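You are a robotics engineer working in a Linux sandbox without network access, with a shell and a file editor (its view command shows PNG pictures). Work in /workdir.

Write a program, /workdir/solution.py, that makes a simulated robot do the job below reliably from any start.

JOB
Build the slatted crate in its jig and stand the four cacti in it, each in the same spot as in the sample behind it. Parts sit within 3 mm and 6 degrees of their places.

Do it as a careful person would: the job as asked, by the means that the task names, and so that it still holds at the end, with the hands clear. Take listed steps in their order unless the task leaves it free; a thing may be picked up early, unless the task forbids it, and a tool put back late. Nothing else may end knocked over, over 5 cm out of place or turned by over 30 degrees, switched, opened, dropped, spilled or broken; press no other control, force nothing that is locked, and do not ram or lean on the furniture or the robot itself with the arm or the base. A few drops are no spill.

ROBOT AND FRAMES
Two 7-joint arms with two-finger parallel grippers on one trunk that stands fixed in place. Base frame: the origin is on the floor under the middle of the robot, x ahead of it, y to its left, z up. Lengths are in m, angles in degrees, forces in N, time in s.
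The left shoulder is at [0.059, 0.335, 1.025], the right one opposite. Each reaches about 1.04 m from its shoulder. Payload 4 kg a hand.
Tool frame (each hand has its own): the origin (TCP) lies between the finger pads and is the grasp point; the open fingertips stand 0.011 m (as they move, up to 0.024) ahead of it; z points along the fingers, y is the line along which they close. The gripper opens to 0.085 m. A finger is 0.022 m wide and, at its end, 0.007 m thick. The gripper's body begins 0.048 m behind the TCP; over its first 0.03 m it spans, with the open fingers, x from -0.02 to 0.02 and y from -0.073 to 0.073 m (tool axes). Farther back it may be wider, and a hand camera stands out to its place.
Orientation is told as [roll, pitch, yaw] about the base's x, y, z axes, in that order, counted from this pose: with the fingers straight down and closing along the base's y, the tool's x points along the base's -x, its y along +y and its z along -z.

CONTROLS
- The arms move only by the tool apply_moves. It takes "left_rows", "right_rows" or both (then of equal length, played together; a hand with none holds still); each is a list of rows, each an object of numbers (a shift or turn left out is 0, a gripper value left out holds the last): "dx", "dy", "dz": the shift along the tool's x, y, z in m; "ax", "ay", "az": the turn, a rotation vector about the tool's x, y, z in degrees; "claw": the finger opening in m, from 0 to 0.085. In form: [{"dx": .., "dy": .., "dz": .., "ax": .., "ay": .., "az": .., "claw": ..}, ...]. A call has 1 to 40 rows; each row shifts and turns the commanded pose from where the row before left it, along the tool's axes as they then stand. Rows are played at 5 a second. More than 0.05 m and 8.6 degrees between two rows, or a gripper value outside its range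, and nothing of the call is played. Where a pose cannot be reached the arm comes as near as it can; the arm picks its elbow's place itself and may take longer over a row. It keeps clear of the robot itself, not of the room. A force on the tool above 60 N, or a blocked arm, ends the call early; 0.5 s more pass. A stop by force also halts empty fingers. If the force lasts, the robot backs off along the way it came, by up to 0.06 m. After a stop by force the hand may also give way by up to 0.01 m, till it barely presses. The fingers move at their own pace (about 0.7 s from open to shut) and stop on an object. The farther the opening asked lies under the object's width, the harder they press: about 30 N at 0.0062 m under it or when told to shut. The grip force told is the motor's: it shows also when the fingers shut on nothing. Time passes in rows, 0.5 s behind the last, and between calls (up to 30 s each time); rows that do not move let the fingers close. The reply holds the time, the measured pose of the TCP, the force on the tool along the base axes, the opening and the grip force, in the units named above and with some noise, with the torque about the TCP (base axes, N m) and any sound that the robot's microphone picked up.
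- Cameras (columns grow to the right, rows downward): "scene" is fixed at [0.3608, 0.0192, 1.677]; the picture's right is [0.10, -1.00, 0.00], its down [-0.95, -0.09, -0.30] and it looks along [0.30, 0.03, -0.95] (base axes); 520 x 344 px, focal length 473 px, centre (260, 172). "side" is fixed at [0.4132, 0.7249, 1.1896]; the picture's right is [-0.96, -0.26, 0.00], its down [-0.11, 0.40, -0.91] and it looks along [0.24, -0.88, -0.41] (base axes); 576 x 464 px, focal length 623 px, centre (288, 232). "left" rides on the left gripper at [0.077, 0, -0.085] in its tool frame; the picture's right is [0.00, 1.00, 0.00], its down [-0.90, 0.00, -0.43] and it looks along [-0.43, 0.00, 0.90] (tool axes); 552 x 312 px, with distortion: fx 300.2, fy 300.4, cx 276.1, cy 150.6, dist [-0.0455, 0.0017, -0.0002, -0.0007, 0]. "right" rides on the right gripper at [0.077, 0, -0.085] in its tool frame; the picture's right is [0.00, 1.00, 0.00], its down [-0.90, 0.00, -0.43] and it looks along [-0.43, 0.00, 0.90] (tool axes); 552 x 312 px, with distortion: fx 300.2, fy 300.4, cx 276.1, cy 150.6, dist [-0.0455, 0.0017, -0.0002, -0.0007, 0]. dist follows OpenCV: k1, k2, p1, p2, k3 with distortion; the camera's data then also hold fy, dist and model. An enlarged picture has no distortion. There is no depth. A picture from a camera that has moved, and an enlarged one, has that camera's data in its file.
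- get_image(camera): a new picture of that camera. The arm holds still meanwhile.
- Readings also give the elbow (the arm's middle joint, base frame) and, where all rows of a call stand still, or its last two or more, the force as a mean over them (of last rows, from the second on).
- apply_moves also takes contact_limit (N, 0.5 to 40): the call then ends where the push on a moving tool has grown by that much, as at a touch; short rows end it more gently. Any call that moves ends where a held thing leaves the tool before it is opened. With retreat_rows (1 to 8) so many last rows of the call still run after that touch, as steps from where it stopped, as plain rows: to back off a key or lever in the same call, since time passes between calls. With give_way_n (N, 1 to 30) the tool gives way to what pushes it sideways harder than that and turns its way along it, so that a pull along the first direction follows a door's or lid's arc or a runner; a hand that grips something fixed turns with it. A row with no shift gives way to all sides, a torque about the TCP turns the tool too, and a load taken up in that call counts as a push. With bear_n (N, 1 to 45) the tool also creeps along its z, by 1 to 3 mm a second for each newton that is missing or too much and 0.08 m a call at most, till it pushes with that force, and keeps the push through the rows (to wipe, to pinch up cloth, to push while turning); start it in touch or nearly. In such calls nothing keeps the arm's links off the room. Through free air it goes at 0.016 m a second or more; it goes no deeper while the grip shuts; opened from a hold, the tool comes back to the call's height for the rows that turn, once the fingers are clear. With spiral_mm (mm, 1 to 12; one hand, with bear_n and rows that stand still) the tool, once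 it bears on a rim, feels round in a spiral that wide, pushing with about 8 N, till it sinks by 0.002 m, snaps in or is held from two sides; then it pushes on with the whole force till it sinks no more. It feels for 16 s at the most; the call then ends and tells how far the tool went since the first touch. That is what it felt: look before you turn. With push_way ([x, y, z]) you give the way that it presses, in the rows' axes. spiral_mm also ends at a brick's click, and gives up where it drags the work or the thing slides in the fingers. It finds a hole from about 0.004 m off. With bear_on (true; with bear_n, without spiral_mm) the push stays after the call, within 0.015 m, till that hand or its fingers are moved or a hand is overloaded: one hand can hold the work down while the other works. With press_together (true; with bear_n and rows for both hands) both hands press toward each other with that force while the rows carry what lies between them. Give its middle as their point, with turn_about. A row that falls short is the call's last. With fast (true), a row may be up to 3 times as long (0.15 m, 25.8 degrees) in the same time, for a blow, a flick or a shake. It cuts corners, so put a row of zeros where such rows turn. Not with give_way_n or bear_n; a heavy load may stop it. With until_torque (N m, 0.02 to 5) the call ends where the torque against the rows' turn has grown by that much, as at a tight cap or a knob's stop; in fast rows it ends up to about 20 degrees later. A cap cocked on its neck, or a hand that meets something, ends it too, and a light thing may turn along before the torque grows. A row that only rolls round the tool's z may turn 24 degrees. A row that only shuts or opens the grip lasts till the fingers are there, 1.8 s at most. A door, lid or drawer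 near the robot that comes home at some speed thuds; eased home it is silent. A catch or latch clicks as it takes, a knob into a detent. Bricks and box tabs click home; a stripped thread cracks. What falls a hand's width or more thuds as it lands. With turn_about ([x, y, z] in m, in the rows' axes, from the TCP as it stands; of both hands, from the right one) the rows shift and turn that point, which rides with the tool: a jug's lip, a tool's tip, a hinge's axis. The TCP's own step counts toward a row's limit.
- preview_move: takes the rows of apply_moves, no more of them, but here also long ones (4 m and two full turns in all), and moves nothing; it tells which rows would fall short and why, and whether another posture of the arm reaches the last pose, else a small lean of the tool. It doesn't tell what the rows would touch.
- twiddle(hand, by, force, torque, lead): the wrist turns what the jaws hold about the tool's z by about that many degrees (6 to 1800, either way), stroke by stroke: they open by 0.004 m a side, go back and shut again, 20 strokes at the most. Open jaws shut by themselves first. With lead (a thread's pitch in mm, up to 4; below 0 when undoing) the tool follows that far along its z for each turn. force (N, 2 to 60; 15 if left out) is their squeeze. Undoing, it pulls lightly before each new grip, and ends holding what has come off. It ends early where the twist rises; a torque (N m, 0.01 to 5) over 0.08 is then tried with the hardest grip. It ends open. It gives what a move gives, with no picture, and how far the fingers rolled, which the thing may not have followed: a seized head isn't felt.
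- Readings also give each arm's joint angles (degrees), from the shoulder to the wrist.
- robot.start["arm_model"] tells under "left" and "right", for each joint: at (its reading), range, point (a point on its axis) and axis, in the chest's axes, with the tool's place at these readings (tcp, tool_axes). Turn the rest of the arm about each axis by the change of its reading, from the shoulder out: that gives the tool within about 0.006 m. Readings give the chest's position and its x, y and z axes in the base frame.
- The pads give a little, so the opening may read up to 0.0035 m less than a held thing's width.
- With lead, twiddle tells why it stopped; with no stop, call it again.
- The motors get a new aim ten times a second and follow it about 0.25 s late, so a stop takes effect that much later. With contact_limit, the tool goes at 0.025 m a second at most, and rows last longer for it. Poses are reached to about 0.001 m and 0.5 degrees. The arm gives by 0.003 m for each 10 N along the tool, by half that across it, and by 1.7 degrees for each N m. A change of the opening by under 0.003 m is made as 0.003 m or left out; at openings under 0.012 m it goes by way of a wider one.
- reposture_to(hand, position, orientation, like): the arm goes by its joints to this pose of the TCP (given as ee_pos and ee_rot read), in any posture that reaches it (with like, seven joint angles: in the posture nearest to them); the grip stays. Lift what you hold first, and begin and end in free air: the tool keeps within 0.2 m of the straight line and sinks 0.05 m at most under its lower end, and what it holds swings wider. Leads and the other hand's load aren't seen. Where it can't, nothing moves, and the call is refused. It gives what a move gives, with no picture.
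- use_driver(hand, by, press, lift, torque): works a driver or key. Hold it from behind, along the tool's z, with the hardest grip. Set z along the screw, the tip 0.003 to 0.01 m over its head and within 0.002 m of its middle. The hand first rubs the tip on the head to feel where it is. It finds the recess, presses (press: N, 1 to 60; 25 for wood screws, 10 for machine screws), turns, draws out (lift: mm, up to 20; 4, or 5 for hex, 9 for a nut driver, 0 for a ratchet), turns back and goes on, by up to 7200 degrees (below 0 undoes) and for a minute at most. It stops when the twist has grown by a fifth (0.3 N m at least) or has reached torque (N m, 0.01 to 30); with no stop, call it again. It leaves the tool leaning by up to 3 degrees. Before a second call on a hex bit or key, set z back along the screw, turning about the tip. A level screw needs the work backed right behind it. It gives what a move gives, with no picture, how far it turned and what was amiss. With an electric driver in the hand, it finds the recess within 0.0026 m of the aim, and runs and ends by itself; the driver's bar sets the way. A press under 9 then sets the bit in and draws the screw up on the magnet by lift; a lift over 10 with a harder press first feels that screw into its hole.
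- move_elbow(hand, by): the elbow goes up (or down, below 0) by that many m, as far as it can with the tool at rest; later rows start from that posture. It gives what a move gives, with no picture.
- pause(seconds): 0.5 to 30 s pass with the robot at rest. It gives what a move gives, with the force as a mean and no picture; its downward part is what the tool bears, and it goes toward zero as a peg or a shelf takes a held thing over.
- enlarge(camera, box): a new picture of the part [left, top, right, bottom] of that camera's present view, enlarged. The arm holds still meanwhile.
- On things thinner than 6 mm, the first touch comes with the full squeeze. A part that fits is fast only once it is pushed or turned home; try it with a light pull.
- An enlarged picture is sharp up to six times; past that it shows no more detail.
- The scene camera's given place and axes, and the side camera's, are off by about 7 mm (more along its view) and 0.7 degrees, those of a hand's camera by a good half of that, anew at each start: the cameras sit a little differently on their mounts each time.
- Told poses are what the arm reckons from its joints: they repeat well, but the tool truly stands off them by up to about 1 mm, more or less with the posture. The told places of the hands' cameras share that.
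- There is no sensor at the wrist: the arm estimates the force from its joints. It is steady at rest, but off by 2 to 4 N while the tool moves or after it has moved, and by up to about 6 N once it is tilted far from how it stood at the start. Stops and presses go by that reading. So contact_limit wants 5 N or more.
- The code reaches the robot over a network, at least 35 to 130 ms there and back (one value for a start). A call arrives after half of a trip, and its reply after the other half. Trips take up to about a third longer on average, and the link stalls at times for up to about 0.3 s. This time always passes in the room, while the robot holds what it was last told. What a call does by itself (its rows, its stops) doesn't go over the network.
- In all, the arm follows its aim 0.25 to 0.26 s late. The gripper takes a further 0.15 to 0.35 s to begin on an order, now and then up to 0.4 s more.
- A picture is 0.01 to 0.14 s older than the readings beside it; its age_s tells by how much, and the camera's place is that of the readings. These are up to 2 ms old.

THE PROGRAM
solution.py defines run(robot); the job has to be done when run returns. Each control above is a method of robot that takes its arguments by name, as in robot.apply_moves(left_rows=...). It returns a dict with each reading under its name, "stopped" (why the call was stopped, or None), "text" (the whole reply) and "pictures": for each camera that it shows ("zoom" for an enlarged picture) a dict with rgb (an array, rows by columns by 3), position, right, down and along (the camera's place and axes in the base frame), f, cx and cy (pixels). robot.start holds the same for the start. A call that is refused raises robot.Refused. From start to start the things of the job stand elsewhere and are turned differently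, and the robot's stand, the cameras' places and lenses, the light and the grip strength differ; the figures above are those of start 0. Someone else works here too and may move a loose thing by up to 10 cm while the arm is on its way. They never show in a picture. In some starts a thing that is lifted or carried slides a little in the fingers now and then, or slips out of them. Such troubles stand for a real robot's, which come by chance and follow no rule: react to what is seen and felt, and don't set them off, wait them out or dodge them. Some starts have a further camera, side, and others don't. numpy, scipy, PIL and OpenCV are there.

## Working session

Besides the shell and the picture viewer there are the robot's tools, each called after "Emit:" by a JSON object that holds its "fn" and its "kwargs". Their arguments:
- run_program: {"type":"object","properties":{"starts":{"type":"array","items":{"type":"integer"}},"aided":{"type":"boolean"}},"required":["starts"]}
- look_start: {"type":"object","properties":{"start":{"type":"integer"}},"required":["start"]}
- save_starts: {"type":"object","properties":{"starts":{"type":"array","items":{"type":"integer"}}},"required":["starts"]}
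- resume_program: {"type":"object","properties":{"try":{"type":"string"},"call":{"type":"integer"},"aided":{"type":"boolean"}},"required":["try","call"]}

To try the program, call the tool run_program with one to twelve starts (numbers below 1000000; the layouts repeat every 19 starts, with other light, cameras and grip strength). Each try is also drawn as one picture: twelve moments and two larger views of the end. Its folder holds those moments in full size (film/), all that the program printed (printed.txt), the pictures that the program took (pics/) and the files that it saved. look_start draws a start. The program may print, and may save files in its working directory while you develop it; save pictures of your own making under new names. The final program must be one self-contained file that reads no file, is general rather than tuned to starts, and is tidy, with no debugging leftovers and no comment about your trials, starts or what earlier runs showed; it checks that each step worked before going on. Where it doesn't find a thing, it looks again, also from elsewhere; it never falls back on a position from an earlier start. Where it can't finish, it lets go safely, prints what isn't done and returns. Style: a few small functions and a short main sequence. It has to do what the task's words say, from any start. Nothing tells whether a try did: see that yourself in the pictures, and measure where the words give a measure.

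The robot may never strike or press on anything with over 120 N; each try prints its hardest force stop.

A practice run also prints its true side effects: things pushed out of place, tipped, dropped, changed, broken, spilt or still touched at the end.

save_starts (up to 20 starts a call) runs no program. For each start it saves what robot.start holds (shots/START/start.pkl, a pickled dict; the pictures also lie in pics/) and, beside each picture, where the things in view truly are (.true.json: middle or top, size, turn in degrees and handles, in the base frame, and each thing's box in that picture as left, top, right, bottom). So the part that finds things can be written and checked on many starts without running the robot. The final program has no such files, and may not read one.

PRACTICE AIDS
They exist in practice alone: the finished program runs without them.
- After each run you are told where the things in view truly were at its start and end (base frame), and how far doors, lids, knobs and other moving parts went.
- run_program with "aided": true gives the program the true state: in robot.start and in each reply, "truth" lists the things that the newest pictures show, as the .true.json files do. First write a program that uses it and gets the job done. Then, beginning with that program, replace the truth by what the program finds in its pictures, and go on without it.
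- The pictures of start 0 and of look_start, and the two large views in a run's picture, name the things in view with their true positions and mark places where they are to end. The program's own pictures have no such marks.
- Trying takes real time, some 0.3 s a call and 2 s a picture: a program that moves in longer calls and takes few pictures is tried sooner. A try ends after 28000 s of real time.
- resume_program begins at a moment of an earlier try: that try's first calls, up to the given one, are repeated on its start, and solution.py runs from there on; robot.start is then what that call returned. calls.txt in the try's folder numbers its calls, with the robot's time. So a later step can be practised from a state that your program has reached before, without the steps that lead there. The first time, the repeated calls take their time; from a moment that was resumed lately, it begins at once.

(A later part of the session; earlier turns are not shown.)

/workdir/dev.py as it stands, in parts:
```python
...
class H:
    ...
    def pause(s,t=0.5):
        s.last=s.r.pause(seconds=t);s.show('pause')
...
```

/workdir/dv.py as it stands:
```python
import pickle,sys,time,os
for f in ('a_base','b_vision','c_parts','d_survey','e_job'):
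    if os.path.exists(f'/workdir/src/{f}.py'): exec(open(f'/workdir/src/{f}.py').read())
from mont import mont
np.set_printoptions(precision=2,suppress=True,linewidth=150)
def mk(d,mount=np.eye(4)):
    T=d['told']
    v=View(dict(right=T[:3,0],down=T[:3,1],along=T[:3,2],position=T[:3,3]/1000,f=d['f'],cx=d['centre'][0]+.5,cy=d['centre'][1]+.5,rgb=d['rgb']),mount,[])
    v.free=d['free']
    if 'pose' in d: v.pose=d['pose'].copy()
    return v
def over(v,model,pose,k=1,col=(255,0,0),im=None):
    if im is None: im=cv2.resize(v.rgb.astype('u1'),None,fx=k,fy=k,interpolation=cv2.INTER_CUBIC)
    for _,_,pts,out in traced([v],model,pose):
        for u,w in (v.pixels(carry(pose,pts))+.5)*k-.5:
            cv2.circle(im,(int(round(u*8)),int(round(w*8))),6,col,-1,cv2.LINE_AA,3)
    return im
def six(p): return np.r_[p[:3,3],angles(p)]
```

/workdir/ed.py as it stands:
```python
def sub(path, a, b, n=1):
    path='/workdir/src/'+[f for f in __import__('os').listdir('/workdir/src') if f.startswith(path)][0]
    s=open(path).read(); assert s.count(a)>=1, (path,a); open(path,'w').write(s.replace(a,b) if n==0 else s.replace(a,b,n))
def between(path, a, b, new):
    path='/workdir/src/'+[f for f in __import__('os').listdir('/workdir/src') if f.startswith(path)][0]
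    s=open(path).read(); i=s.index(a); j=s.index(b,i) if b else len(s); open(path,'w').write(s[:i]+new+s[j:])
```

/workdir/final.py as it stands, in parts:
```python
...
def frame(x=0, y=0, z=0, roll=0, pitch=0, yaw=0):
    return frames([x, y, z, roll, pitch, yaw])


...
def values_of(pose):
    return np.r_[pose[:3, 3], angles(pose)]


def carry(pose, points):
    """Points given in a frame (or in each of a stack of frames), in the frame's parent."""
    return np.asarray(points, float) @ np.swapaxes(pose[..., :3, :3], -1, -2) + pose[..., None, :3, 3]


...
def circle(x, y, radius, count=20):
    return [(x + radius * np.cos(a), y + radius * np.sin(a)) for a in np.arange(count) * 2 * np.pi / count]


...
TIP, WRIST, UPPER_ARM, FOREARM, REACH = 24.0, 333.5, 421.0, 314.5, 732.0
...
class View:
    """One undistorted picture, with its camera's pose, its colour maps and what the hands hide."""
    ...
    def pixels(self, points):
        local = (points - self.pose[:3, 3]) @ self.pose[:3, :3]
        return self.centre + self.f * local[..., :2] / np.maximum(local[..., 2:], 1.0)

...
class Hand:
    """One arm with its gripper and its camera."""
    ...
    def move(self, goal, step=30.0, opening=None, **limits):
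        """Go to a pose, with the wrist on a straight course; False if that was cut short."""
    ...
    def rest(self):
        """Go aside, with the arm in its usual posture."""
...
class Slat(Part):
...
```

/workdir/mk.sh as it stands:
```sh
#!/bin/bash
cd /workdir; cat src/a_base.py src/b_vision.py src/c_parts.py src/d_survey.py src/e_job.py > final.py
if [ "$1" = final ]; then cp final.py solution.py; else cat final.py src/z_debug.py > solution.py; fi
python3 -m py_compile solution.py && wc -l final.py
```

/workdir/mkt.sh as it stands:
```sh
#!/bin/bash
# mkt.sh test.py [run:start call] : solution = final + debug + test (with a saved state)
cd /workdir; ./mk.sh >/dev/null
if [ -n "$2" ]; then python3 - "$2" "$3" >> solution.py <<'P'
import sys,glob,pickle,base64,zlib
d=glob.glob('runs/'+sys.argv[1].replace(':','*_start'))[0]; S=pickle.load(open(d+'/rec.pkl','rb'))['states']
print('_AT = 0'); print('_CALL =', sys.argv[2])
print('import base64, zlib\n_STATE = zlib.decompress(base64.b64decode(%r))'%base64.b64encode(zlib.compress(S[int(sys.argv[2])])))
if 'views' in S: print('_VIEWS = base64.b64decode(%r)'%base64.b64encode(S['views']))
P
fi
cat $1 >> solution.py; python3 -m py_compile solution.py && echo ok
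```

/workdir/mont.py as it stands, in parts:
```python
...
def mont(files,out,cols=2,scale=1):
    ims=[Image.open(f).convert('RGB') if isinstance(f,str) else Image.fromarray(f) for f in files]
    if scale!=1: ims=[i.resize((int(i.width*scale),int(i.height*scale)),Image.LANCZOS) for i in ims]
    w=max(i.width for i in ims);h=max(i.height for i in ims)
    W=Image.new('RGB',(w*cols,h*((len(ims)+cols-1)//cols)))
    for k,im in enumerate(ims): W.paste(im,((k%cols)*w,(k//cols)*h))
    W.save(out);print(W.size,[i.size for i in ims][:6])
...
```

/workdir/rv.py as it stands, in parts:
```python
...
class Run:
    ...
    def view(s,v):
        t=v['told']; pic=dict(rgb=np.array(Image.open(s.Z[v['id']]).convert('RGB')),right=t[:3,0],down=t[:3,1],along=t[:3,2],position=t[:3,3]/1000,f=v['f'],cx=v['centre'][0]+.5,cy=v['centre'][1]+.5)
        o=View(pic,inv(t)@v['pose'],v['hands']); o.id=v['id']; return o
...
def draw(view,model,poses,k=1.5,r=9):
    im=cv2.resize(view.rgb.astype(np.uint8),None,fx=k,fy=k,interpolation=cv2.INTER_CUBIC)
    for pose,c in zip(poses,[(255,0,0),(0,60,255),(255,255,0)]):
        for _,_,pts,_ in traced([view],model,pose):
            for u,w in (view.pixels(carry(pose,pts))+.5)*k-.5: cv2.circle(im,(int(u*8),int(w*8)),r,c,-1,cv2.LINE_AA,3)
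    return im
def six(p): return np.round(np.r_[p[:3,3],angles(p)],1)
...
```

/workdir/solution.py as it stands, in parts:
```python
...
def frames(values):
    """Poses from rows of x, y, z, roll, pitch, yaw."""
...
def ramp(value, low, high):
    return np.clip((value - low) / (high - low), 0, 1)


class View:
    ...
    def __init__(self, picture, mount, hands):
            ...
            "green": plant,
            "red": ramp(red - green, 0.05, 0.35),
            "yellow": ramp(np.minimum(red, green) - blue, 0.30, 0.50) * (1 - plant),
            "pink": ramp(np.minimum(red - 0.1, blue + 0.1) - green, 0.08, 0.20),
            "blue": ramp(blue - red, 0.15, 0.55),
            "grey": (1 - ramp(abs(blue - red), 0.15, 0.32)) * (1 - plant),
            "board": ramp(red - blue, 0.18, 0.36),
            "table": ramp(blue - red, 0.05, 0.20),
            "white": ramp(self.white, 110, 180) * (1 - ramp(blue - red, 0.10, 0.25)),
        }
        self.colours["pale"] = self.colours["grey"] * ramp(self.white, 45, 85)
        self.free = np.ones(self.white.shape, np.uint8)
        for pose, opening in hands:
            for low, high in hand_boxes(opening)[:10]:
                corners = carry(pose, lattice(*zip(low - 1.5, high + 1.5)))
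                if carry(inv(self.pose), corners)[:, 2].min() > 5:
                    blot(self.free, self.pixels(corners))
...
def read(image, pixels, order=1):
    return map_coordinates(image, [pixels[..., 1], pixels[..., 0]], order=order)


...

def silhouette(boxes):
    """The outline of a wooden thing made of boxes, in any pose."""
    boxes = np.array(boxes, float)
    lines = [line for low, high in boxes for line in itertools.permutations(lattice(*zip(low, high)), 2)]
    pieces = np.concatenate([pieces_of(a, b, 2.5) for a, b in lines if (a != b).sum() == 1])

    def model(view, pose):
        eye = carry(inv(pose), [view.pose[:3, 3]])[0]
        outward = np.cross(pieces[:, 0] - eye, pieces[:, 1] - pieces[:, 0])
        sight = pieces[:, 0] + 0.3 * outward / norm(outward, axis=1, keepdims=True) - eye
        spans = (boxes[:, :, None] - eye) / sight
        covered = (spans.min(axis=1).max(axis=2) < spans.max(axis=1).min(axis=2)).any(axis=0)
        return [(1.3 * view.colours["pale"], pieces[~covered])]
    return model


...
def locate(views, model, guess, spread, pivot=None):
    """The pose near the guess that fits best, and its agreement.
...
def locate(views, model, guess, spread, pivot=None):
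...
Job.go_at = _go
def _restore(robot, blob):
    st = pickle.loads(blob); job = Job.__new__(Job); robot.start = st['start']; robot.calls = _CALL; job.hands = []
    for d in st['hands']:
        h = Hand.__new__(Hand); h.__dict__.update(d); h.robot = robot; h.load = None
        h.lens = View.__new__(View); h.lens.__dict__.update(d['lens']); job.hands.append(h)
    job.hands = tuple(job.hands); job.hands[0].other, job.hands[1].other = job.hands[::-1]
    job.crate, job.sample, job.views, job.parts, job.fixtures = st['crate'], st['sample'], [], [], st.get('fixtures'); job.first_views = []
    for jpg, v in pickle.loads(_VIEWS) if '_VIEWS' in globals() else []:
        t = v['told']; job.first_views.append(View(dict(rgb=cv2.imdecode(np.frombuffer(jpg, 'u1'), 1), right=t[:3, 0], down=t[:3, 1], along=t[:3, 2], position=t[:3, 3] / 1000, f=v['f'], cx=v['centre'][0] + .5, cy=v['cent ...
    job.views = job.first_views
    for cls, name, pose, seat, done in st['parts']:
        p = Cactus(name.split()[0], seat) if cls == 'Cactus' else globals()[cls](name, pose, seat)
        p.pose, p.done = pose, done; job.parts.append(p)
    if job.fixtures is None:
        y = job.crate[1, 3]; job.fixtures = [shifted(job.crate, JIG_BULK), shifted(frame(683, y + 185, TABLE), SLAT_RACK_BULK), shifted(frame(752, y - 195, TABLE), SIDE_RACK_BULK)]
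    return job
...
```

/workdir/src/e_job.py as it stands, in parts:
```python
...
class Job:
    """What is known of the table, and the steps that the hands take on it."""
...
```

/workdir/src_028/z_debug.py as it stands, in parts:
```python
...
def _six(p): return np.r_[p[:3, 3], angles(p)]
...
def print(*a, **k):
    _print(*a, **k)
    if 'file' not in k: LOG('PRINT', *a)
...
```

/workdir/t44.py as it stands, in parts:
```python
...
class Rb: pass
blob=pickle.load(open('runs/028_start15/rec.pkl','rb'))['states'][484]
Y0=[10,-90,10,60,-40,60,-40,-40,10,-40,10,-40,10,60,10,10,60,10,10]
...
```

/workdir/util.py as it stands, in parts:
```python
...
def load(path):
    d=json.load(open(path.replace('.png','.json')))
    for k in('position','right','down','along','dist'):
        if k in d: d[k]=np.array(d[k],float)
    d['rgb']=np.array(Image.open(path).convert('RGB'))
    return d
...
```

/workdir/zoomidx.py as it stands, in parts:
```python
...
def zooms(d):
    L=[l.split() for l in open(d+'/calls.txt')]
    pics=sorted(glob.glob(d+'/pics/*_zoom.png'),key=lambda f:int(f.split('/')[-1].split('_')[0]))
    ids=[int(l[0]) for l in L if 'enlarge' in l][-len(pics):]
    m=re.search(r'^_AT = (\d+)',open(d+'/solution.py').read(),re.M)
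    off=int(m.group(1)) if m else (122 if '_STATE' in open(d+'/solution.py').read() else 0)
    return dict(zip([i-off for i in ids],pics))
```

View /workdir/v/a.png

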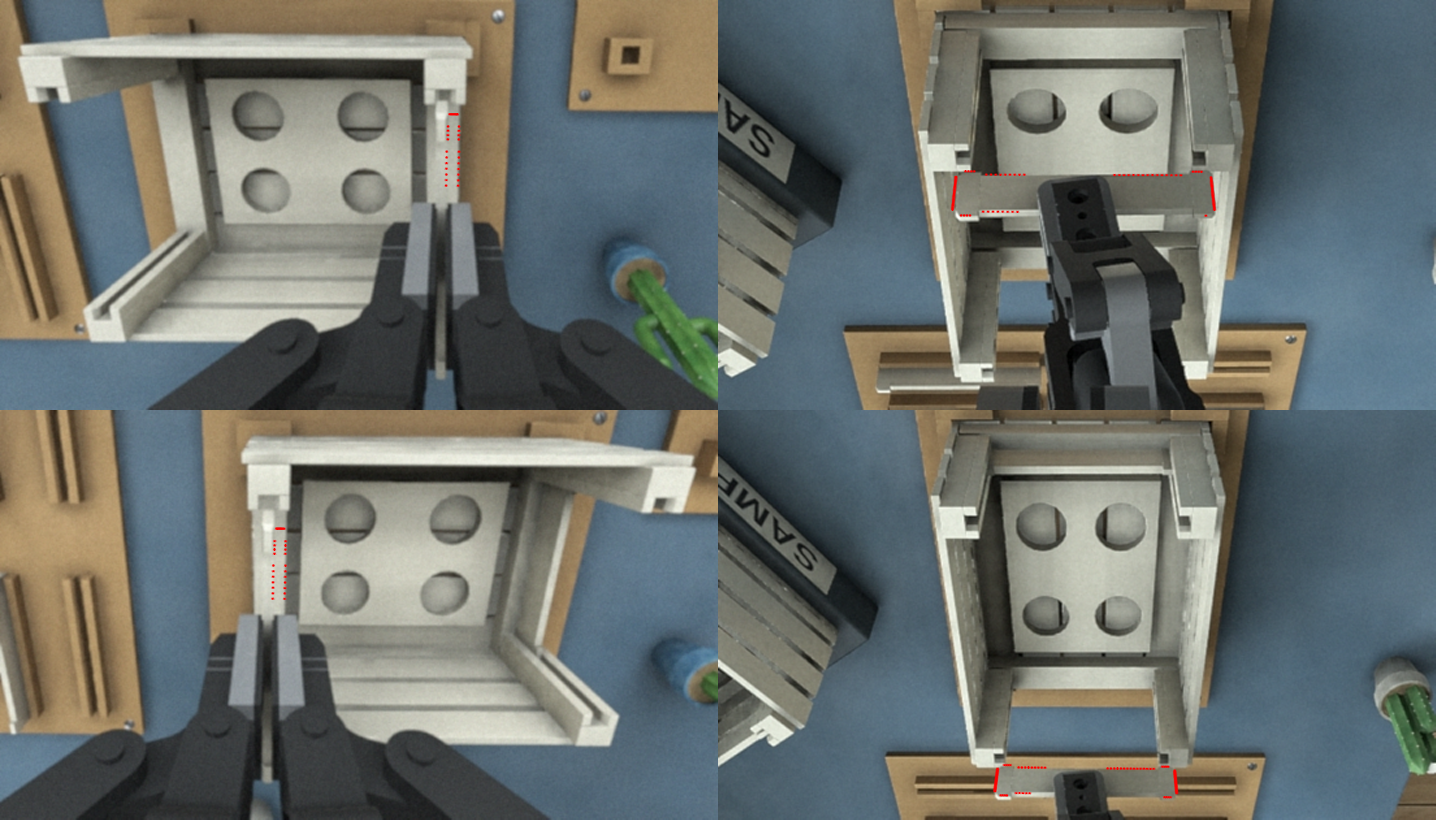

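```bash
cd /workdir && cat zoomidx.py; cat > t46.py <<'E'
import sys
from rv import *
def calib_views(r):
    """calibration views of both hands, with the hand's pose"""
    ids=sorted(r.Z); ref=r.rec[0]['views']; out=[[],[]]
    for k in (0,1):
        v=ref[k]; cam=inv(v['hands'][0][0])@v['told']; mount=inv(v['told'])@v['pose']
        for i in ids[2+4*k:6+4*k]:
            J=json.load(open(r.Z[i][:-4]+'.json')); J['rgb']=np.array(Image.open(r.Z[i]).convert('RGB'))
            o=View(J,mount,[]); o.hand=o.told@inv(cam); o.mount=mount; o.J=J; out[k].append(o)
    return out
if __name__=='__main__':
    ims=[]
    for name in sys.argv[1:]:
        r=Run(name)
        for vs in calib_views(r):
            for v in vs[:3:2]:
                px=v.pixels(carry(v.hand,[(-11,y,z) for y in(-10,-3,3,10) for z in (0,5,10,15,20)])); c=px.mean(0).astype(int)
                im=cv2.resize(v.rgb.astype('u1'),None,fx=2,fy=2,interpolation=cv2.INTER_CUBIC)
                for u,w in (px+.5)*2-.5: cv2.circle(im,(int(u*8),int(w*8)),12,(255,0,0),-1,cv2.LINE_AA,3)
                im=cv2.copyMakeBorder(im,200,200,200,200,0); ims.append(im[2*c[1]+50:2*c[1]+330,2*c[0]+40:2*c[0]+360])
    mont(ims,'v/a.png',4,1)
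E
python3 t46.py 028:15 028:11 027:16
```

```text
import glob,re
def zooms(d):
    L=[l.split() for l in open(d+'/calls.txt')]
    pics=sorted(glob.glob(d+'/pics/*_zoom.png'),key=lambda f:int(f.split('/')[-1].split('_')[0]))
    ids=[int(l[0]) for l in L if 'enlarge' in l][-len(pics):]
    m=re.search(r'^_AT = (\d+)',open(d+'/solution.py').read(),re.M)
    off=int(m.group(1)) if m else (122 if '_STATE' in open(d+'/solution.py').read() else 0)
    return dict(zip([i-off for i in ids],pics))
(1280, 840) [(320, 280), (320, 280), (320, 280), (320, 280), (320, 280), (320, 280)]
```

View /workdir/v/a.png

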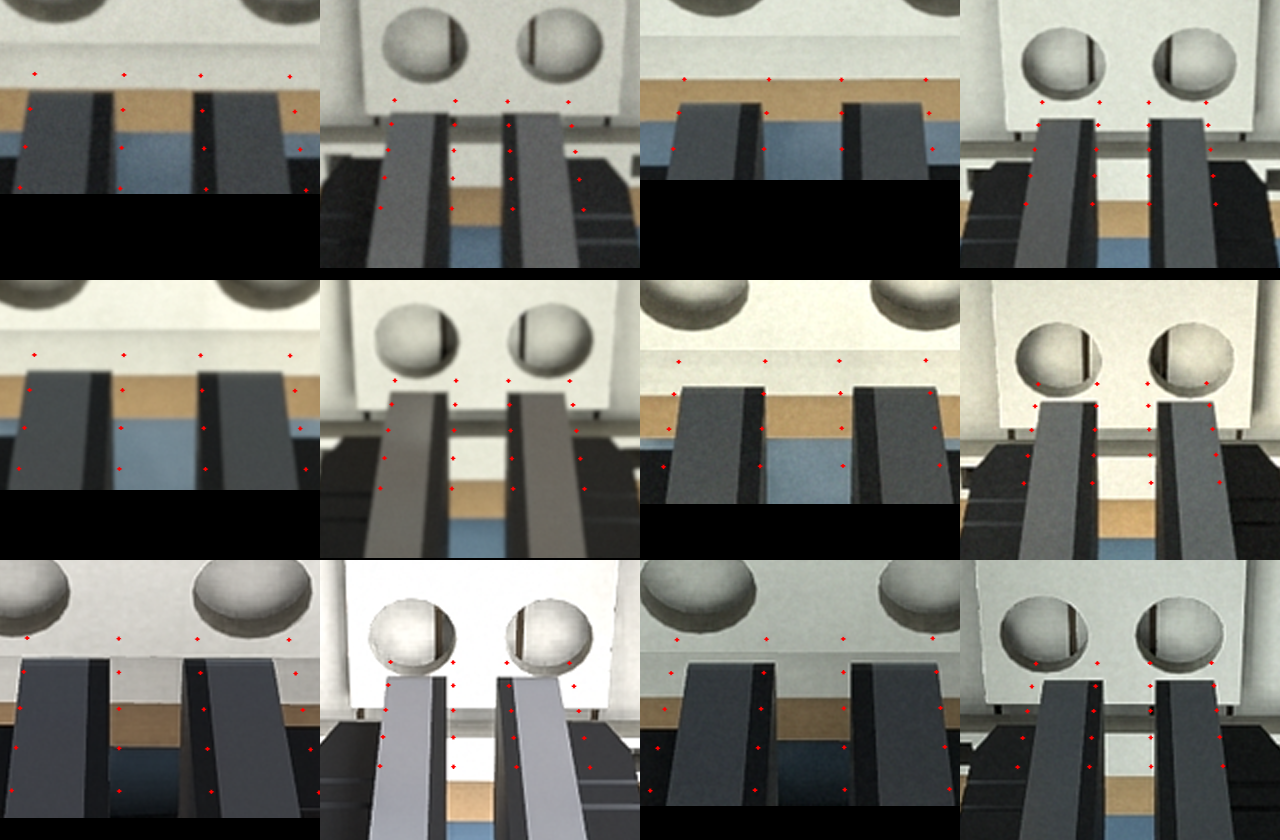

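```bash
cd /workdir && cat > t47.py <<'E'
import sys
from rv import *
r=Run(sys.argv[1]); ims=[]
for i in map(int,sys.argv[2:]):
    R=r.rec[i]; d=R['views'][0]; v=r.view(d); ref=[x for x in r.rec[0]['views']]
    hand,op=d['hands'][0]; k=0 if np.allclose(inv(hand)@d['told'],inv(ref[0]['hands'][0][0])@ref[0]['told'],atol=.3) else 1
    mount=inv(ref[0]['told'])@ref[0]['pose']
    off=d['told']@mount@inv(d['pose']); holder=inv(off)@hand
    print(i,'cam',six(inv(hand)@d['told']),'mount',six(mount),'off',six(inv(frame(678,10,748))@off@frame(678,10,748)),'held',six(inv(holder)@R['pose']),'guess',six(inv(holder)@R['guess']))
    px=v.pixels(carry(holder,[(-11,y,z) for y in(-8.5,-1.5,1.5,8.5) for z in (3,10,15,20)])); c=px.mean(0).astype(int)
    im=draw(v,Slat.outline,[R['pose']],2)
    for u,w in (px+.5)*2-.5: cv2.circle(im,(int(u*8),int(w*8)),12,(0,255,0),-1,cv2.LINE_AA,3)
    im=cv2.copyMakeBorder(im,400,200,200,200,0); ims.append(im[2*c[1]+50:2*c[1]+480,2*c[0]+40:2*c[0]+360])
mont(ims,'v/a.png',4,1)
E
python3 t47.py 028:15 30 56 77 105
```

```text
30 cam [-76.9  -0.4 107.6 154.5   0.1  90. ] mount [-1.7 -0.7  0.   0.   0.6 -0.8] off [ 0.3  1.1  0.   0.  -0.   0.3] held [  3.2   0.7   3.    0.    8.9 180. ] guess [  3.7   0.   -0.1   0.    9.1 180. ]
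56 cam [-76.8  -0.2 107.8 154.5   0.1  90. ] mount [-1.7 -0.7  0.   0.   0.6 -0.8] off [ 2.   0.9 -0.  -0.   0.   0.2] held [  3.5  -0.3   1.9   0.    9.7 180. ] guess [   3.5    0.     0.7    0.     9.2 -180. ]
77 cam [-77.   -0.1 107.6 154.5   0.1  89.9] mount [-1.7 -0.7  0.   0.   0.6 -0.8] off [ 1.7  1.4  0.  -0.  -0.   0.4] held [  3.3   0.9   2.    0.    6.5 180. ] guess [   3.2    0.    -0.1    0.     6.1 -180. ]
105 cam [-76.9  -0.4 108.1 154.5   0.1  90. ] mount [-1.7 -0.7  0.   0.   0.6 -0.8] off [ 0.3  1.3 -0.  -0.  -0.1  0.1] held [  3.8   0.    2.1   0.    9.  180. ] guess [   4.3    0.     0.1    0.     9.3 -180. ]
(1280, 430) [(320, 430), (320, 430), (320, 430), (320, 430)]
```

View /workdir/v/a.png

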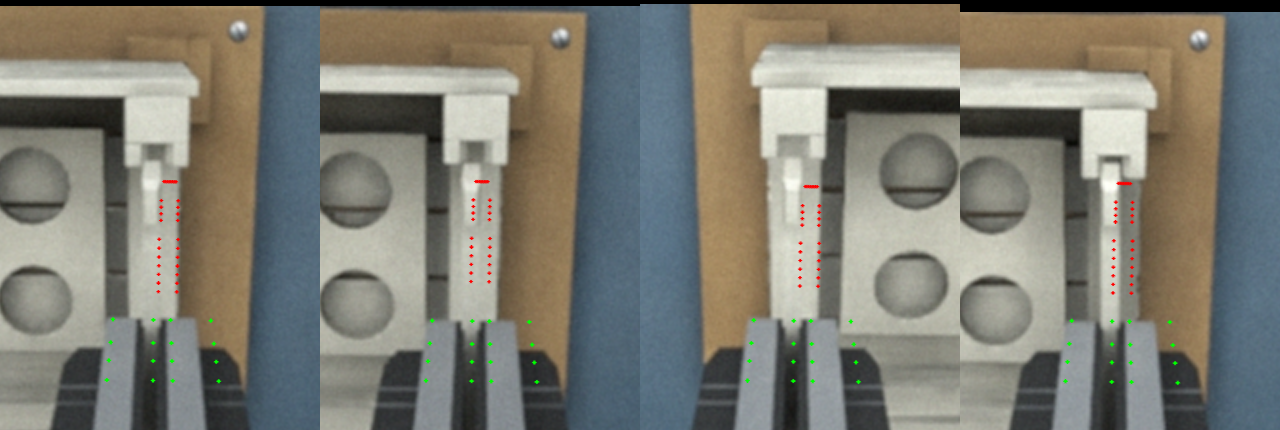

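```bash
cd /workdir && cat > t48.py <<'E'
import sys
from rv import *
s=pickle.load(open('shots/15/start.pkl','rb'))
class Rb: start=s
for n in('left','right'): print(six(Hand(Rb,n).camera))
cam=Hand(Rb,'left').camera
for name in sys.argv[1:]:
    r=Run(name); D={}
    for R in r.rec:
        for d in R['views']: D[d['id']]=values_of(inv(d['hands'][0][0])@d['told']@inv(cam))
    D=np.array(list(D.values())); print(name,len(D),'mean',D.mean(0),'sd',D.std(0),'max',abs(D).max(0))
E
python3 t48.py 028:15 028:11 028:13 027:16; grep -n enlarge runs/028_start15/calls.txt | head -2; sed -n 186,194p runs/028_start15/calls.txt | cut -c1-200; cat /tmp/a | grep -c ok; grep FAIL /tmp/a
```

```text
[-76.8   0.1 107.2 154.5  -0.1  90. ]
[-77.    0.1 108.  154.5  -0.1  89.9]
028:15 98 mean [-0.06 -0.46  0.75 -0.14 -0.05 -0.01] sd [0.24 0.38 0.46 0.07 0.06 0.03] max [1.08 1.12 1.63 0.27 0.15 0.07]
028:11 87 mean [-0.09 -0.3   0.52 -0.11 -0.01 -0.02] sd [0.23 0.25 0.66 0.06 0.06 0.03] max [0.59 1.09 1.75 0.25 0.33 0.08]
028:13 125 mean [-0.62 -0.45  0.49 -0.14 -0.04 -0.05] sd [0.69 0.26 0.28 0.08 0.07 0.04] max [1.94 1.05 1.15 0.59 0.17 0.11]
027:16 132 mean [-0.09 -0.26  0.67 -0.09  0.01  0.07] sd [0.35 0.21 0.4  0.04 0.05 0.03] max [0.69 0.79 1.56 0.19 0.12 0.14]
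7:7 8.0 s enlarge
8:8 8.1 s enlarge
186 284.4 s apply_moves
187 285.9 s apply_moves
188 286.9 s apply_moves
189 295.1 s apply_moves
190 296.1 s apply_moves
191 296.2 s enlarge
192 296.3 s enlarge
193 297.7 s apply_moves
194 299.5 s apply_moves
3
```

```bash
cd /workdir && cat > tests/settle.py <<'E'
def _run(robot):
    job = Job(robot); h = job.hands[0]; h.other.rest()
    def show(tag, o):
        p = o['pictures'].get('zoom') or o['pictures'].get('left')
        T = frame(*1000 * np.array(o['left_ee_pos']), *o['left_ee_rot']) @ frame(z=-TIP) if 'left_ee_pos' in o else None
        v = View(p, np.eye(4), []) if p else None
        with np.printoptions(precision=2):
            print(tag, o.get('time'), None if T is None else _six(T), None if v is None else _six(inv(h.pose) @ v.told), None if v is None or T is None else _six(inv(T) @ v.told))
    show('start', robot.start)
    for goal in (frame(678, -48, 880, 0, 9, 180), frame(678, -48, 860, 0, 9, 180), frame(600, 160, 880, 0, 0, 90), frame(680, 60, 860, 0, -10, 0)):
        h.move(goal, 30, opening=3); show('move', h.reading)
        o = robot.enlarge(camera='left', box=[138, 78, 414, 234]); show('zoom', o)
        show('pause', robot.pause(seconds=1.5))
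        show('zoom', robot.enlarge(camera='left', box=[138, 78, 414, 234]))
        show('image', robot.get_image(camera='left'))
    print(list(o), o['text'])
E
./mkt.sh tests/settle.py
```

```text
ok
```

Emit:
{"fn": "run_program", "kwargs": {"starts": [15], "aided": true}}

```text
start 15: the program crashed; ended at 12 s after 7 calls; force stops 0; side effects: none; picture: runs/031_start15/film.png
truly, at the start (base frame, m): slatted crate side middle [0.726, -0.185, 0.769], turned -90.0 degrees; slatted crate side middle [0.774, -0.185, 0.769], turned -90.0 degrees; eared end slat middle [0.626, 0.231, 0.744], turned -90.0 degrees; eared end slat middle [0.626, 0.195, 0.744], turned -90.0 degrees; eared end slat middle [0.626, 0.159, 0.744], turned -90.0 degrees; eared end slat middle [0.74, 0.231, 0.744], turned -90.0 degrees; eared end slat middle [0.74, 0.195, 0.744], turned -90.0 degrees; eared end slat middle [0.74, 0.159, 0.744], turned -90.0 degrees; big potted barrel cactus middle [0.928, -0.159, 0.76], turned -101.0 degrees; big potted cluster cactus middle [0.513, 0.076, 0.77], turned -86.0 degrees; big potted saguaro cactus middle [0.623, -0.14, 0.777], turned 108.0 degrees; big potted column cactus middle [0.749, -0.29, 0.772], turned 38.0 degrees; dresser cornice middle [0.537, 0.4, 0.739], turned -90.0 degrees; dresser shelf middle [0.601, 0.385, 0.748], turned -90.0 degrees; dresser shelf middle [0.659, 0.385, 0.748], turned -90.0 degrees; plate rack middle [0.74, 0.385, 0.787], turned -90.0 degrees
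truly, at the end (base frame, m): slatted crate side middle [0.726, -0.185, 0.769], turned -90.0 degrees; slatted crate side middle [0.774, -0.185, 0.769], turned -90.0 degrees; eared end slat middle [0.626, 0.231, 0.744], turned -90.0 degrees; eared end slat middle [0.626, 0.195, 0.744], turned -90.0 degrees; eared end slat middle [0.626, 0.159, 0.744], turned -90.0 degrees; eared end slat middle [0.74, 0.231, 0.744], turned -90.0 degrees; eared end slat middle [0.74, 0.195, 0.744], turned -90.0 degrees; eared end slat middle [0.74, 0.159, 0.744], turned -90.0 degrees; big potted barrel cactus middle [0.928, -0.159, 0.76], turned -101.0 degrees; big potted cluster cactus middle [0.513, 0.076, 0.77], turned -86.0 degrees; big potted saguaro cactus middle [0.623, -0.14, 0.777], turned 108.0 degrees; big potted column cactus middle [0.749, -0.29, 0.772], turned 38.0 degrees; crate floor middle [0.678, 0.01, 0.742], turned -90.0 degrees; finished sample crate middle [0.873, 0.009, 0.792], turned -55.0 degrees
start 0.0 [ 481.74  253.1  1014.7     0.     -0.1     0.  ] [-76.75   0.1  107.23 154.53  -0.1   90.01] [-76.75   0.1  107.23 154.53  -0.1   90.01]
move 9.6 [677.67 -47.2  879.58   0.     8.8  180.  ] None None
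zoom None None [-76.78  -0.3  107.54 154.55   0.07  89.93] None
pause 11.7 [677.57 -47.65 879.98   0.1    8.8  179.9 ] None None
zoom None None [-76.76   0.3  108.05 154.55   0.02  89.89] None
Traceback (most recent call last):
  File "solution.py", line 1534, in run
    try: _run(_Robot(robot))
         ~~~~^^^^^^^^^^^^^^^
  File "solution.py", line 1561, in _run
    show('image', robot.get_image(camera='left'))
                  ~~~~~~~~~~~~~~~^^^^^^^^^^^^^^^
  File "solution.py", line 1439, in call
    LOG('  #%d' % s.calls, name[:5], h[0], k.get('contact_limit', ''), (1000 * np.array(o[h + '_ee_pos'])), 'F', o[h + '_wrist_force'], 'w %.1f' % (1000 * o[h + '_gripper_width']), 'g', o[h + '_grasp_force'], o['stopped'] or '', head[:400], o[h + '_joint angles'] if 'reach' in head else '')
                                                                                        ~^^^^^^^^^^^^^^^
KeyError: 'right_ee_pos'
```

```bash
cd /workdir && cat > t48b.py <<'E'
from rv import *
for k in range(0,19,2):
    s=pickle.load(open(f'shots/{k}/start.pkl','rb'))
    class Rb: start=s
    print(k,*[six(Hand(Rb,n).camera) for n in('left','right')])
E
python3 t48b.py; cat > tests/settle.py <<'E'
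def _run(robot):
    job = Job(robot); h = job.hands[0]; h.other.rest()
    pose = lambda o: frame(*1000 * np.array(o['left_ee_pos']), *o['left_ee_rot']) @ frame(z=-TIP)
    for goal in (frame(678, -48, 880, 0, 9, 180), frame(678, -48, 860, 0, 9, 180), frame(600, 160, 880, 0, 0, 90), frame(680, 60, 860, 0, -10, 0)):
        h.move(goal, 30, opening=3); T = h.pose
        for k in range(5):
            v = View(robot.enlarge(camera='left', box=[138, 78, 414, 234])['pictures']['zoom'], np.eye(4), [])
            with np.printoptions(precision=2): print(k, _six(inv(goal) @ T), _six(inv(goal) @ v.told @ inv(h.camera)), (inv(T) @ v.told)[:3, 3])
            T = pose(robot.pause(seconds=0.5 + 0.5 * k))
E
./mkt.sh tests/settle.py
```

```text
0 [-76.9   0.3 107.1 154.5  -0.1  90.1] [-77.    0.2 108.  154.5  -0.1  90. ]
2 [-76.7  -0.4 107.1 154.5  -0.   90.1] [-76.8   0.2 108.2 154.5  -0.   90. ]
4 [-76.5   0.2 107.2 154.5   0.   90. ] [-76.7   0.3 108.1 154.5   0.1  90. ]
6 [-76.9  -0.2 107.3 154.5  -0.   90. ] [-76.9  -0.  108.6 154.6  -0.1  90. ]
8 [-76.3   0.1 107.2 154.5  -0.   90. ] [-76.7   0.3 108.3 154.5  -0.1  90. ]
10 [-76.6   0.3 107.4 154.6   0.   90. ] [-76.8  -0.3 108.4 154.6   0.   90. ]
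12 [-76.8  -0.1 107.7 154.5   0.1  90. ] [-76.9   0.1 108.4 154.5   0.1  90. ]
14 [-77.1  -0.1 107.5 154.4  -0.1  90. ] [-76.6  -0.1 108.3 154.4  -0.1  90. ]
16 [-77.    0.2 107.4 154.5   0.   90.1] [-77.1   0.1 108.5 154.5   0.1  90.1]
18 [-76.9  -0.2 107.  154.5  -0.   90. ] [-76.7  -0.1 108.3 154.5  -0.1  90. ]
ok
```

Emit:
{"fn": "run_program", "kwargs": {"starts": [15], "aided": true}}

```text
start 15: the program ran to its end; ended at 61 s after 46 calls; force stops 0; side effects: none; picture: runs/032_start15/film.png
truly, at the start (base frame, m): slatted crate side middle [0.726, -0.185, 0.769], turned -90.0 degrees; slatted crate side middle [0.774, -0.185, 0.769], turned -90.0 degrees; eared end slat middle [0.626, 0.231, 0.744], turned -90.0 degrees; eared end slat middle [0.626, 0.195, 0.744], turned -90.0 degrees; eared end slat middle [0.626, 0.159, 0.744], turned -90.0 degrees; eared end slat middle [0.74, 0.231, 0.744], turned -90.0 degrees; eared end slat middle [0.74, 0.195, 0.744], turned -90.0 degrees; eared end slat middle [0.74, 0.159, 0.744], turned -90.0 degrees; big potted barrel cactus middle [0.928, -0.159, 0.76], turned -101.0 degrees; big potted cluster cactus middle [0.513, 0.076, 0.77], turned -86.0 degrees; big potted saguaro cactus middle [0.623, -0.14, 0.777], turned 108.0 degrees; big potted column cactus middle [0.749, -0.29, 0.772], turned 38.0 degrees; dresser cornice middle [0.537, 0.4, 0.739], turned -90.0 degrees; dresser shelf middle [0.601, 0.385, 0.748], turned -90.0 degrees; dresser shelf middle [0.659, 0.385, 0.748], turned -90.0 degrees; plate rack middle [0.74, 0.385, 0.787], turned -90.0 degrees
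truly, at the end (base frame, m): slatted crate side middle [0.726, -0.185, 0.769], turned -90.0 degrees; slatted crate side middle [0.774, -0.185, 0.769], turned -90.0 degrees; eared end slat middle [0.626, 0.231, 0.744], turned -90.0 degrees; eared end slat middle [0.626, 0.195, 0.744], turned -90.0 degrees; eared end slat middle [0.626, 0.159, 0.744], turned -90.0 degrees; eared end slat middle [0.74, 0.231, 0.744], turned -90.0 degrees; eared end slat middle [0.74, 0.195, 0.744], turned -90.0 degrees; eared end slat middle [0.74, 0.159, 0.744], turned -90.0 degrees; big potted barrel cactus middle [0.928, -0.159, 0.76], turned -101.0 degrees; big potted cluster cactus middle [0.513, 0.076, 0.77], turned -86.0 degrees; big potted saguaro cactus middle [0.623, -0.14, 0.777], turned 108.0 degrees; big potted column cactus middle [0.749, -0.29, 0.772], turned 38.0 degrees; crate floor middle [0.678, 0.01, 0.742], turned -90.0 degrees; finished sample crate middle [0.873, 0.009, 0.792], turned -55.0 degrees; plate rack middle [0.74, 0.385, 0.787], turned -90.0 degrees; dresser shelf middle [0.659, 0.385, 0.748], turned -90.0 degrees
0 [ 0.44 -0.43 -0.66 -0.07 -0.2  -0.2 ] [ 0.28 -1.07 -0.22 -0.22 -0.25 -0.26] [-77.    -0.17 107.6 ]
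1 [ 0.47 -0.38 -0.25  0.05 -0.2  -0.3 ] [ 0.23 -1.08 -0.04 -0.2  -0.24 -0.31] [-77.07  -0.13 107.39]
2 [ 0.49 -0.38 -0.35  0.05 -0.2  -0.3 ] [ 0.26 -1.09 -0.12 -0.2  -0.25 -0.3 ] [-77.07  -0.13 107.39]
3 [ 0.49 -0.38 -0.35  0.05 -0.2  -0.3 ] [ 0.26 -1.09 -0.13 -0.2  -0.25 -0.31] [-77.07  -0.13 107.39]
4 [ 0.49 -0.38 -0.35  0.05 -0.2  -0.3 ] [ 0.26 -1.09 -0.13 -0.2  -0.25 -0.3 ] [-77.07  -0.13 107.39]
0 [ 0.15 -0.55 -0.1  -0.13 -0.2   0.2 ] [ 0.13 -1.28  0.27 -0.28 -0.26  0.18] [-76.88  -0.33 107.52]
1 [ 0.19 -0.41 -0.39 -0.03 -0.2   0.2 ] [ 0.14 -1.18  0.17 -0.28 -0.26  0.18] [-76.91  -0.18 107.72]
2 [ 0.18 -0.41 -0.29 -0.03 -0.2   0.2 ] [ 0.14 -1.18  0.17 -0.28 -0.26  0.18] [-76.9   -0.18 107.62]
3 [ 0.18 -0.41 -0.29 -0.03 -0.2   0.2 ] [ 0.14 -1.28  0.17 -0.28 -0.26  0.18] [-76.9   -0.28 107.62]
4 [ 0.18 -0.41 -0.29 -0.03 -0.2   0.2 ] [ 0.14 -1.28  0.17 -0.28 -0.26  0.18] [-76.9   -0.28 107.62]
0 [-0.38  0.   -0.3  -0.    0.2   0.  ] [ 0.03 -0.76 -0.03 -0.13  0.07 -0.01] [-76.59  -0.4  107.33]
1 [-0.28 -0.2  -0.1   0.    0.2   0.1 ] [-0.05 -0.79  0.19 -0.14  0.06  0.05] [-76.79  -0.17 107.33]
2 [-0.28 -0.2  -0.2   0.    0.2   0.1 ] [-0.05 -0.79  0.19 -0.14  0.06  0.05] [-76.79  -0.17 107.43]
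3 [-0.28 -0.1  -0.2   0.    0.2   0.1 ] [-0.15 -0.79  0.19 -0.14  0.06  0.05] [-76.89  -0.27 107.43]
4 [-0.28 -0.1  -0.2   0.    0.2   0.1 ] [-0.15 -0.79  0.09 -0.13  0.06  0.05] [-76.89  -0.27 107.33]
0 [ 0.39 -0.64 -0.59 -0.1  -0.3   0.  ] [ 0.26 -0.08 -0.14 -0.1  -0.29 -0.  ] [-76.87   0.65 107.7 ]
1 [ 0.37  0.17 -0.49 -0.08 -0.2   0.1 ] [ 0.13  0.08 -0.15 -0.1  -0.28  0.05] [-77.14   0.11 107.48]
2 [ 0.37  0.17 -0.49 -0.08 -0.2   0.1 ] [ 0.12  0.08 -0.15 -0.1  -0.27  0.05] [-77.14   0.11 107.48]
3 [ 0.37  0.17 -0.49 -0.08 -0.2   0.1 ] [ 0.12  0.08 -0.15 -0.1  -0.27  0.05] [-77.14   0.11 107.48]
4 [ 0.37  0.17 -0.49 -0.08 -0.2   0.1 ] [ 0.12  0.08 -0.15 -0.1  -0.27  0.05] [-77.14   0.11 107.48]
```

```bash
cd /workdir && python3 - <<'E'
from ed import *
sub('b','''def silhouette(boxes):
    """The outline of a wooden thing made of boxes, in any pose."""''','''def silhouette(boxes, colour="pale"):
    """The outline of a thing made of boxes, in any pose."""''')
sub('b','view.colours["pale"], pieces[~covered]','view.colours[colour], pieces[~covered]')
sub('a','''            "white": ramp(self.white, 110''','''            "dark": -self.shades.max(axis=2),
            "white": ramp(self.white, 110''')
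E
cat > t49.py <<'E'
import sys
from t46 import *
FT=silhouette([((-11,y-3.2,3),(11,y+3.2,15)) for y in(-6.2,6.2)],'dark')
ims=[]
for d in sorted(glob.glob('runs/02[0-8]_start*')):
    try:
        r=Run(d[5:].replace('_start',':')+'') if 0 else Run.__new__(Run); r.d=d; D=pickle.load(open(d+'/rec.pkl','rb')); r.rec=D['rec']; r.Z=__import__('zoomidx').zooms(d)
        if '_STATE' in open(d+'/solution.py').read().split('def _restore')[-1] : continue
        cv=calib_views(r)
    except Exception as e: print(d,e); continue
    s=d[5:]
    for k,vs in enumerate(cv):
        sh=[]
        # mean camera-in-hand of this hand
        C=[values_of(inv(v['hands'][0][0])@v['told']) for R in r.rec for v in R['views'] if (v['told'][1,3]>v['hands'][1][0][1,3])==(k==0)]
        cam=frames(np.median(C,0))
        for v in vs:
            hand=v.told@inv(cam); p,sc=locate([v],FT,hand,(0,3,4,0,0,0)); sh.append([*(inv(hand)@p)[1:3,3],sc])
        sh=np.array(sh); s+='   y %5.1f (%.1f) z %5.1f (%.1f) sc %.2f'%(sh[:,0].mean(),sh[:,0].std(),sh[:,1].mean(),sh[:,1].std(),sh[:,2].min())
    print(s)
E
python3 t49.py
```

```text
020_start2   y  -0.4 (0.0) z  -1.8 (1.0) sc 0.41   y   0.1 (0.0) z   1.2 (0.8) sc 0.39
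020_start3   y   0.4 (0.1) z  -0.4 (0.1) sc 0.51   y   0.1 (0.1) z   0.6 (0.2) sc 0.37
020_start5   y  -1.3 (0.0) z  -1.6 (0.1) sc 0.47   y  -0.4 (0.0) z   1.4 (0.2) sc 0.47
020_start9   y  -0.9 (0.0) z  -1.8 (1.2) sc 0.44   y  -0.0 (0.0) z   0.9 (1.6) sc 0.52
021_start3   y   0.9 (0.1) z  -1.1 (1.3) sc 0.46   y   0.8 (0.1) z   1.0 (0.6) sc 0.37
021_start7   y   0.4 (0.1) z  -0.5 (0.9) sc 0.31   y   0.8 (0.0) z   0.7 (0.1) sc 0.24
024_start0   y  -0.1 (0.0) z  -1.2 (0.4) sc 0.39   y   0.7 (0.5) z   0.5 (0.1) sc 0.45
024_start1   y  -1.2 (0.0) z  -0.2 (1.5) sc 0.38   y  -0.4 (0.5) z  -1.1 (0.2) sc 0.44
024_start16   y   0.2 (0.0) z  -0.7 (0.1) sc 0.42   y   0.7 (0.1) z   0.4 (0.3) sc 0.38
024_start7   y  -0.3 (0.1) z  -0.6 (0.9) sc 0.20   y   0.5 (0.0) z   0.0 (0.6) sc 0.25
027_start10   y  -0.1 (0.0) z  -0.7 (1.7) sc 0.47   y   0.1 (0.0) z  -0.1 (0.1) sc 0.50
027_start16   y  -0.3 (0.1) z  -0.1 (0.4) sc 0.40   y   0.7 (0.1) z  -0.4 (0.1) sc 0.43
027_start17   y   0.5 (0.0) z   0.7 (0.2) sc 0.41   y   0.5 (0.1) z   0.7 (0.0) sc 0.48
027_start4   y   0.8 (0.0) z  -0.6 (1.2) sc 0.51   y   0.6 (0.0) z   0.2 (0.1) sc 0.55
028_start11   y  -0.2 (0.3) z  -0.6 (1.0) sc 0.43   y   0.8 (0.1) z   0.6 (0.1) sc 0.50
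028_start12   y   1.0 (0.0) z  -0.6 (0.1) sc 0.49   y  -0.4 (0.0) z   0.1 (0.3) sc 0.42
028_start13   y  -0.8 (0.0) z  -0.7 (0.6) sc 0.34   y  -0.8 (0.0) z   0.2 (0.1) sc 0.43
028_start15   y  -1.6 (0.0) z  -0.4 (0.1) sc 0.46   y   0.1 (0.1) z   0.6 (0.4) sc 0.52
```

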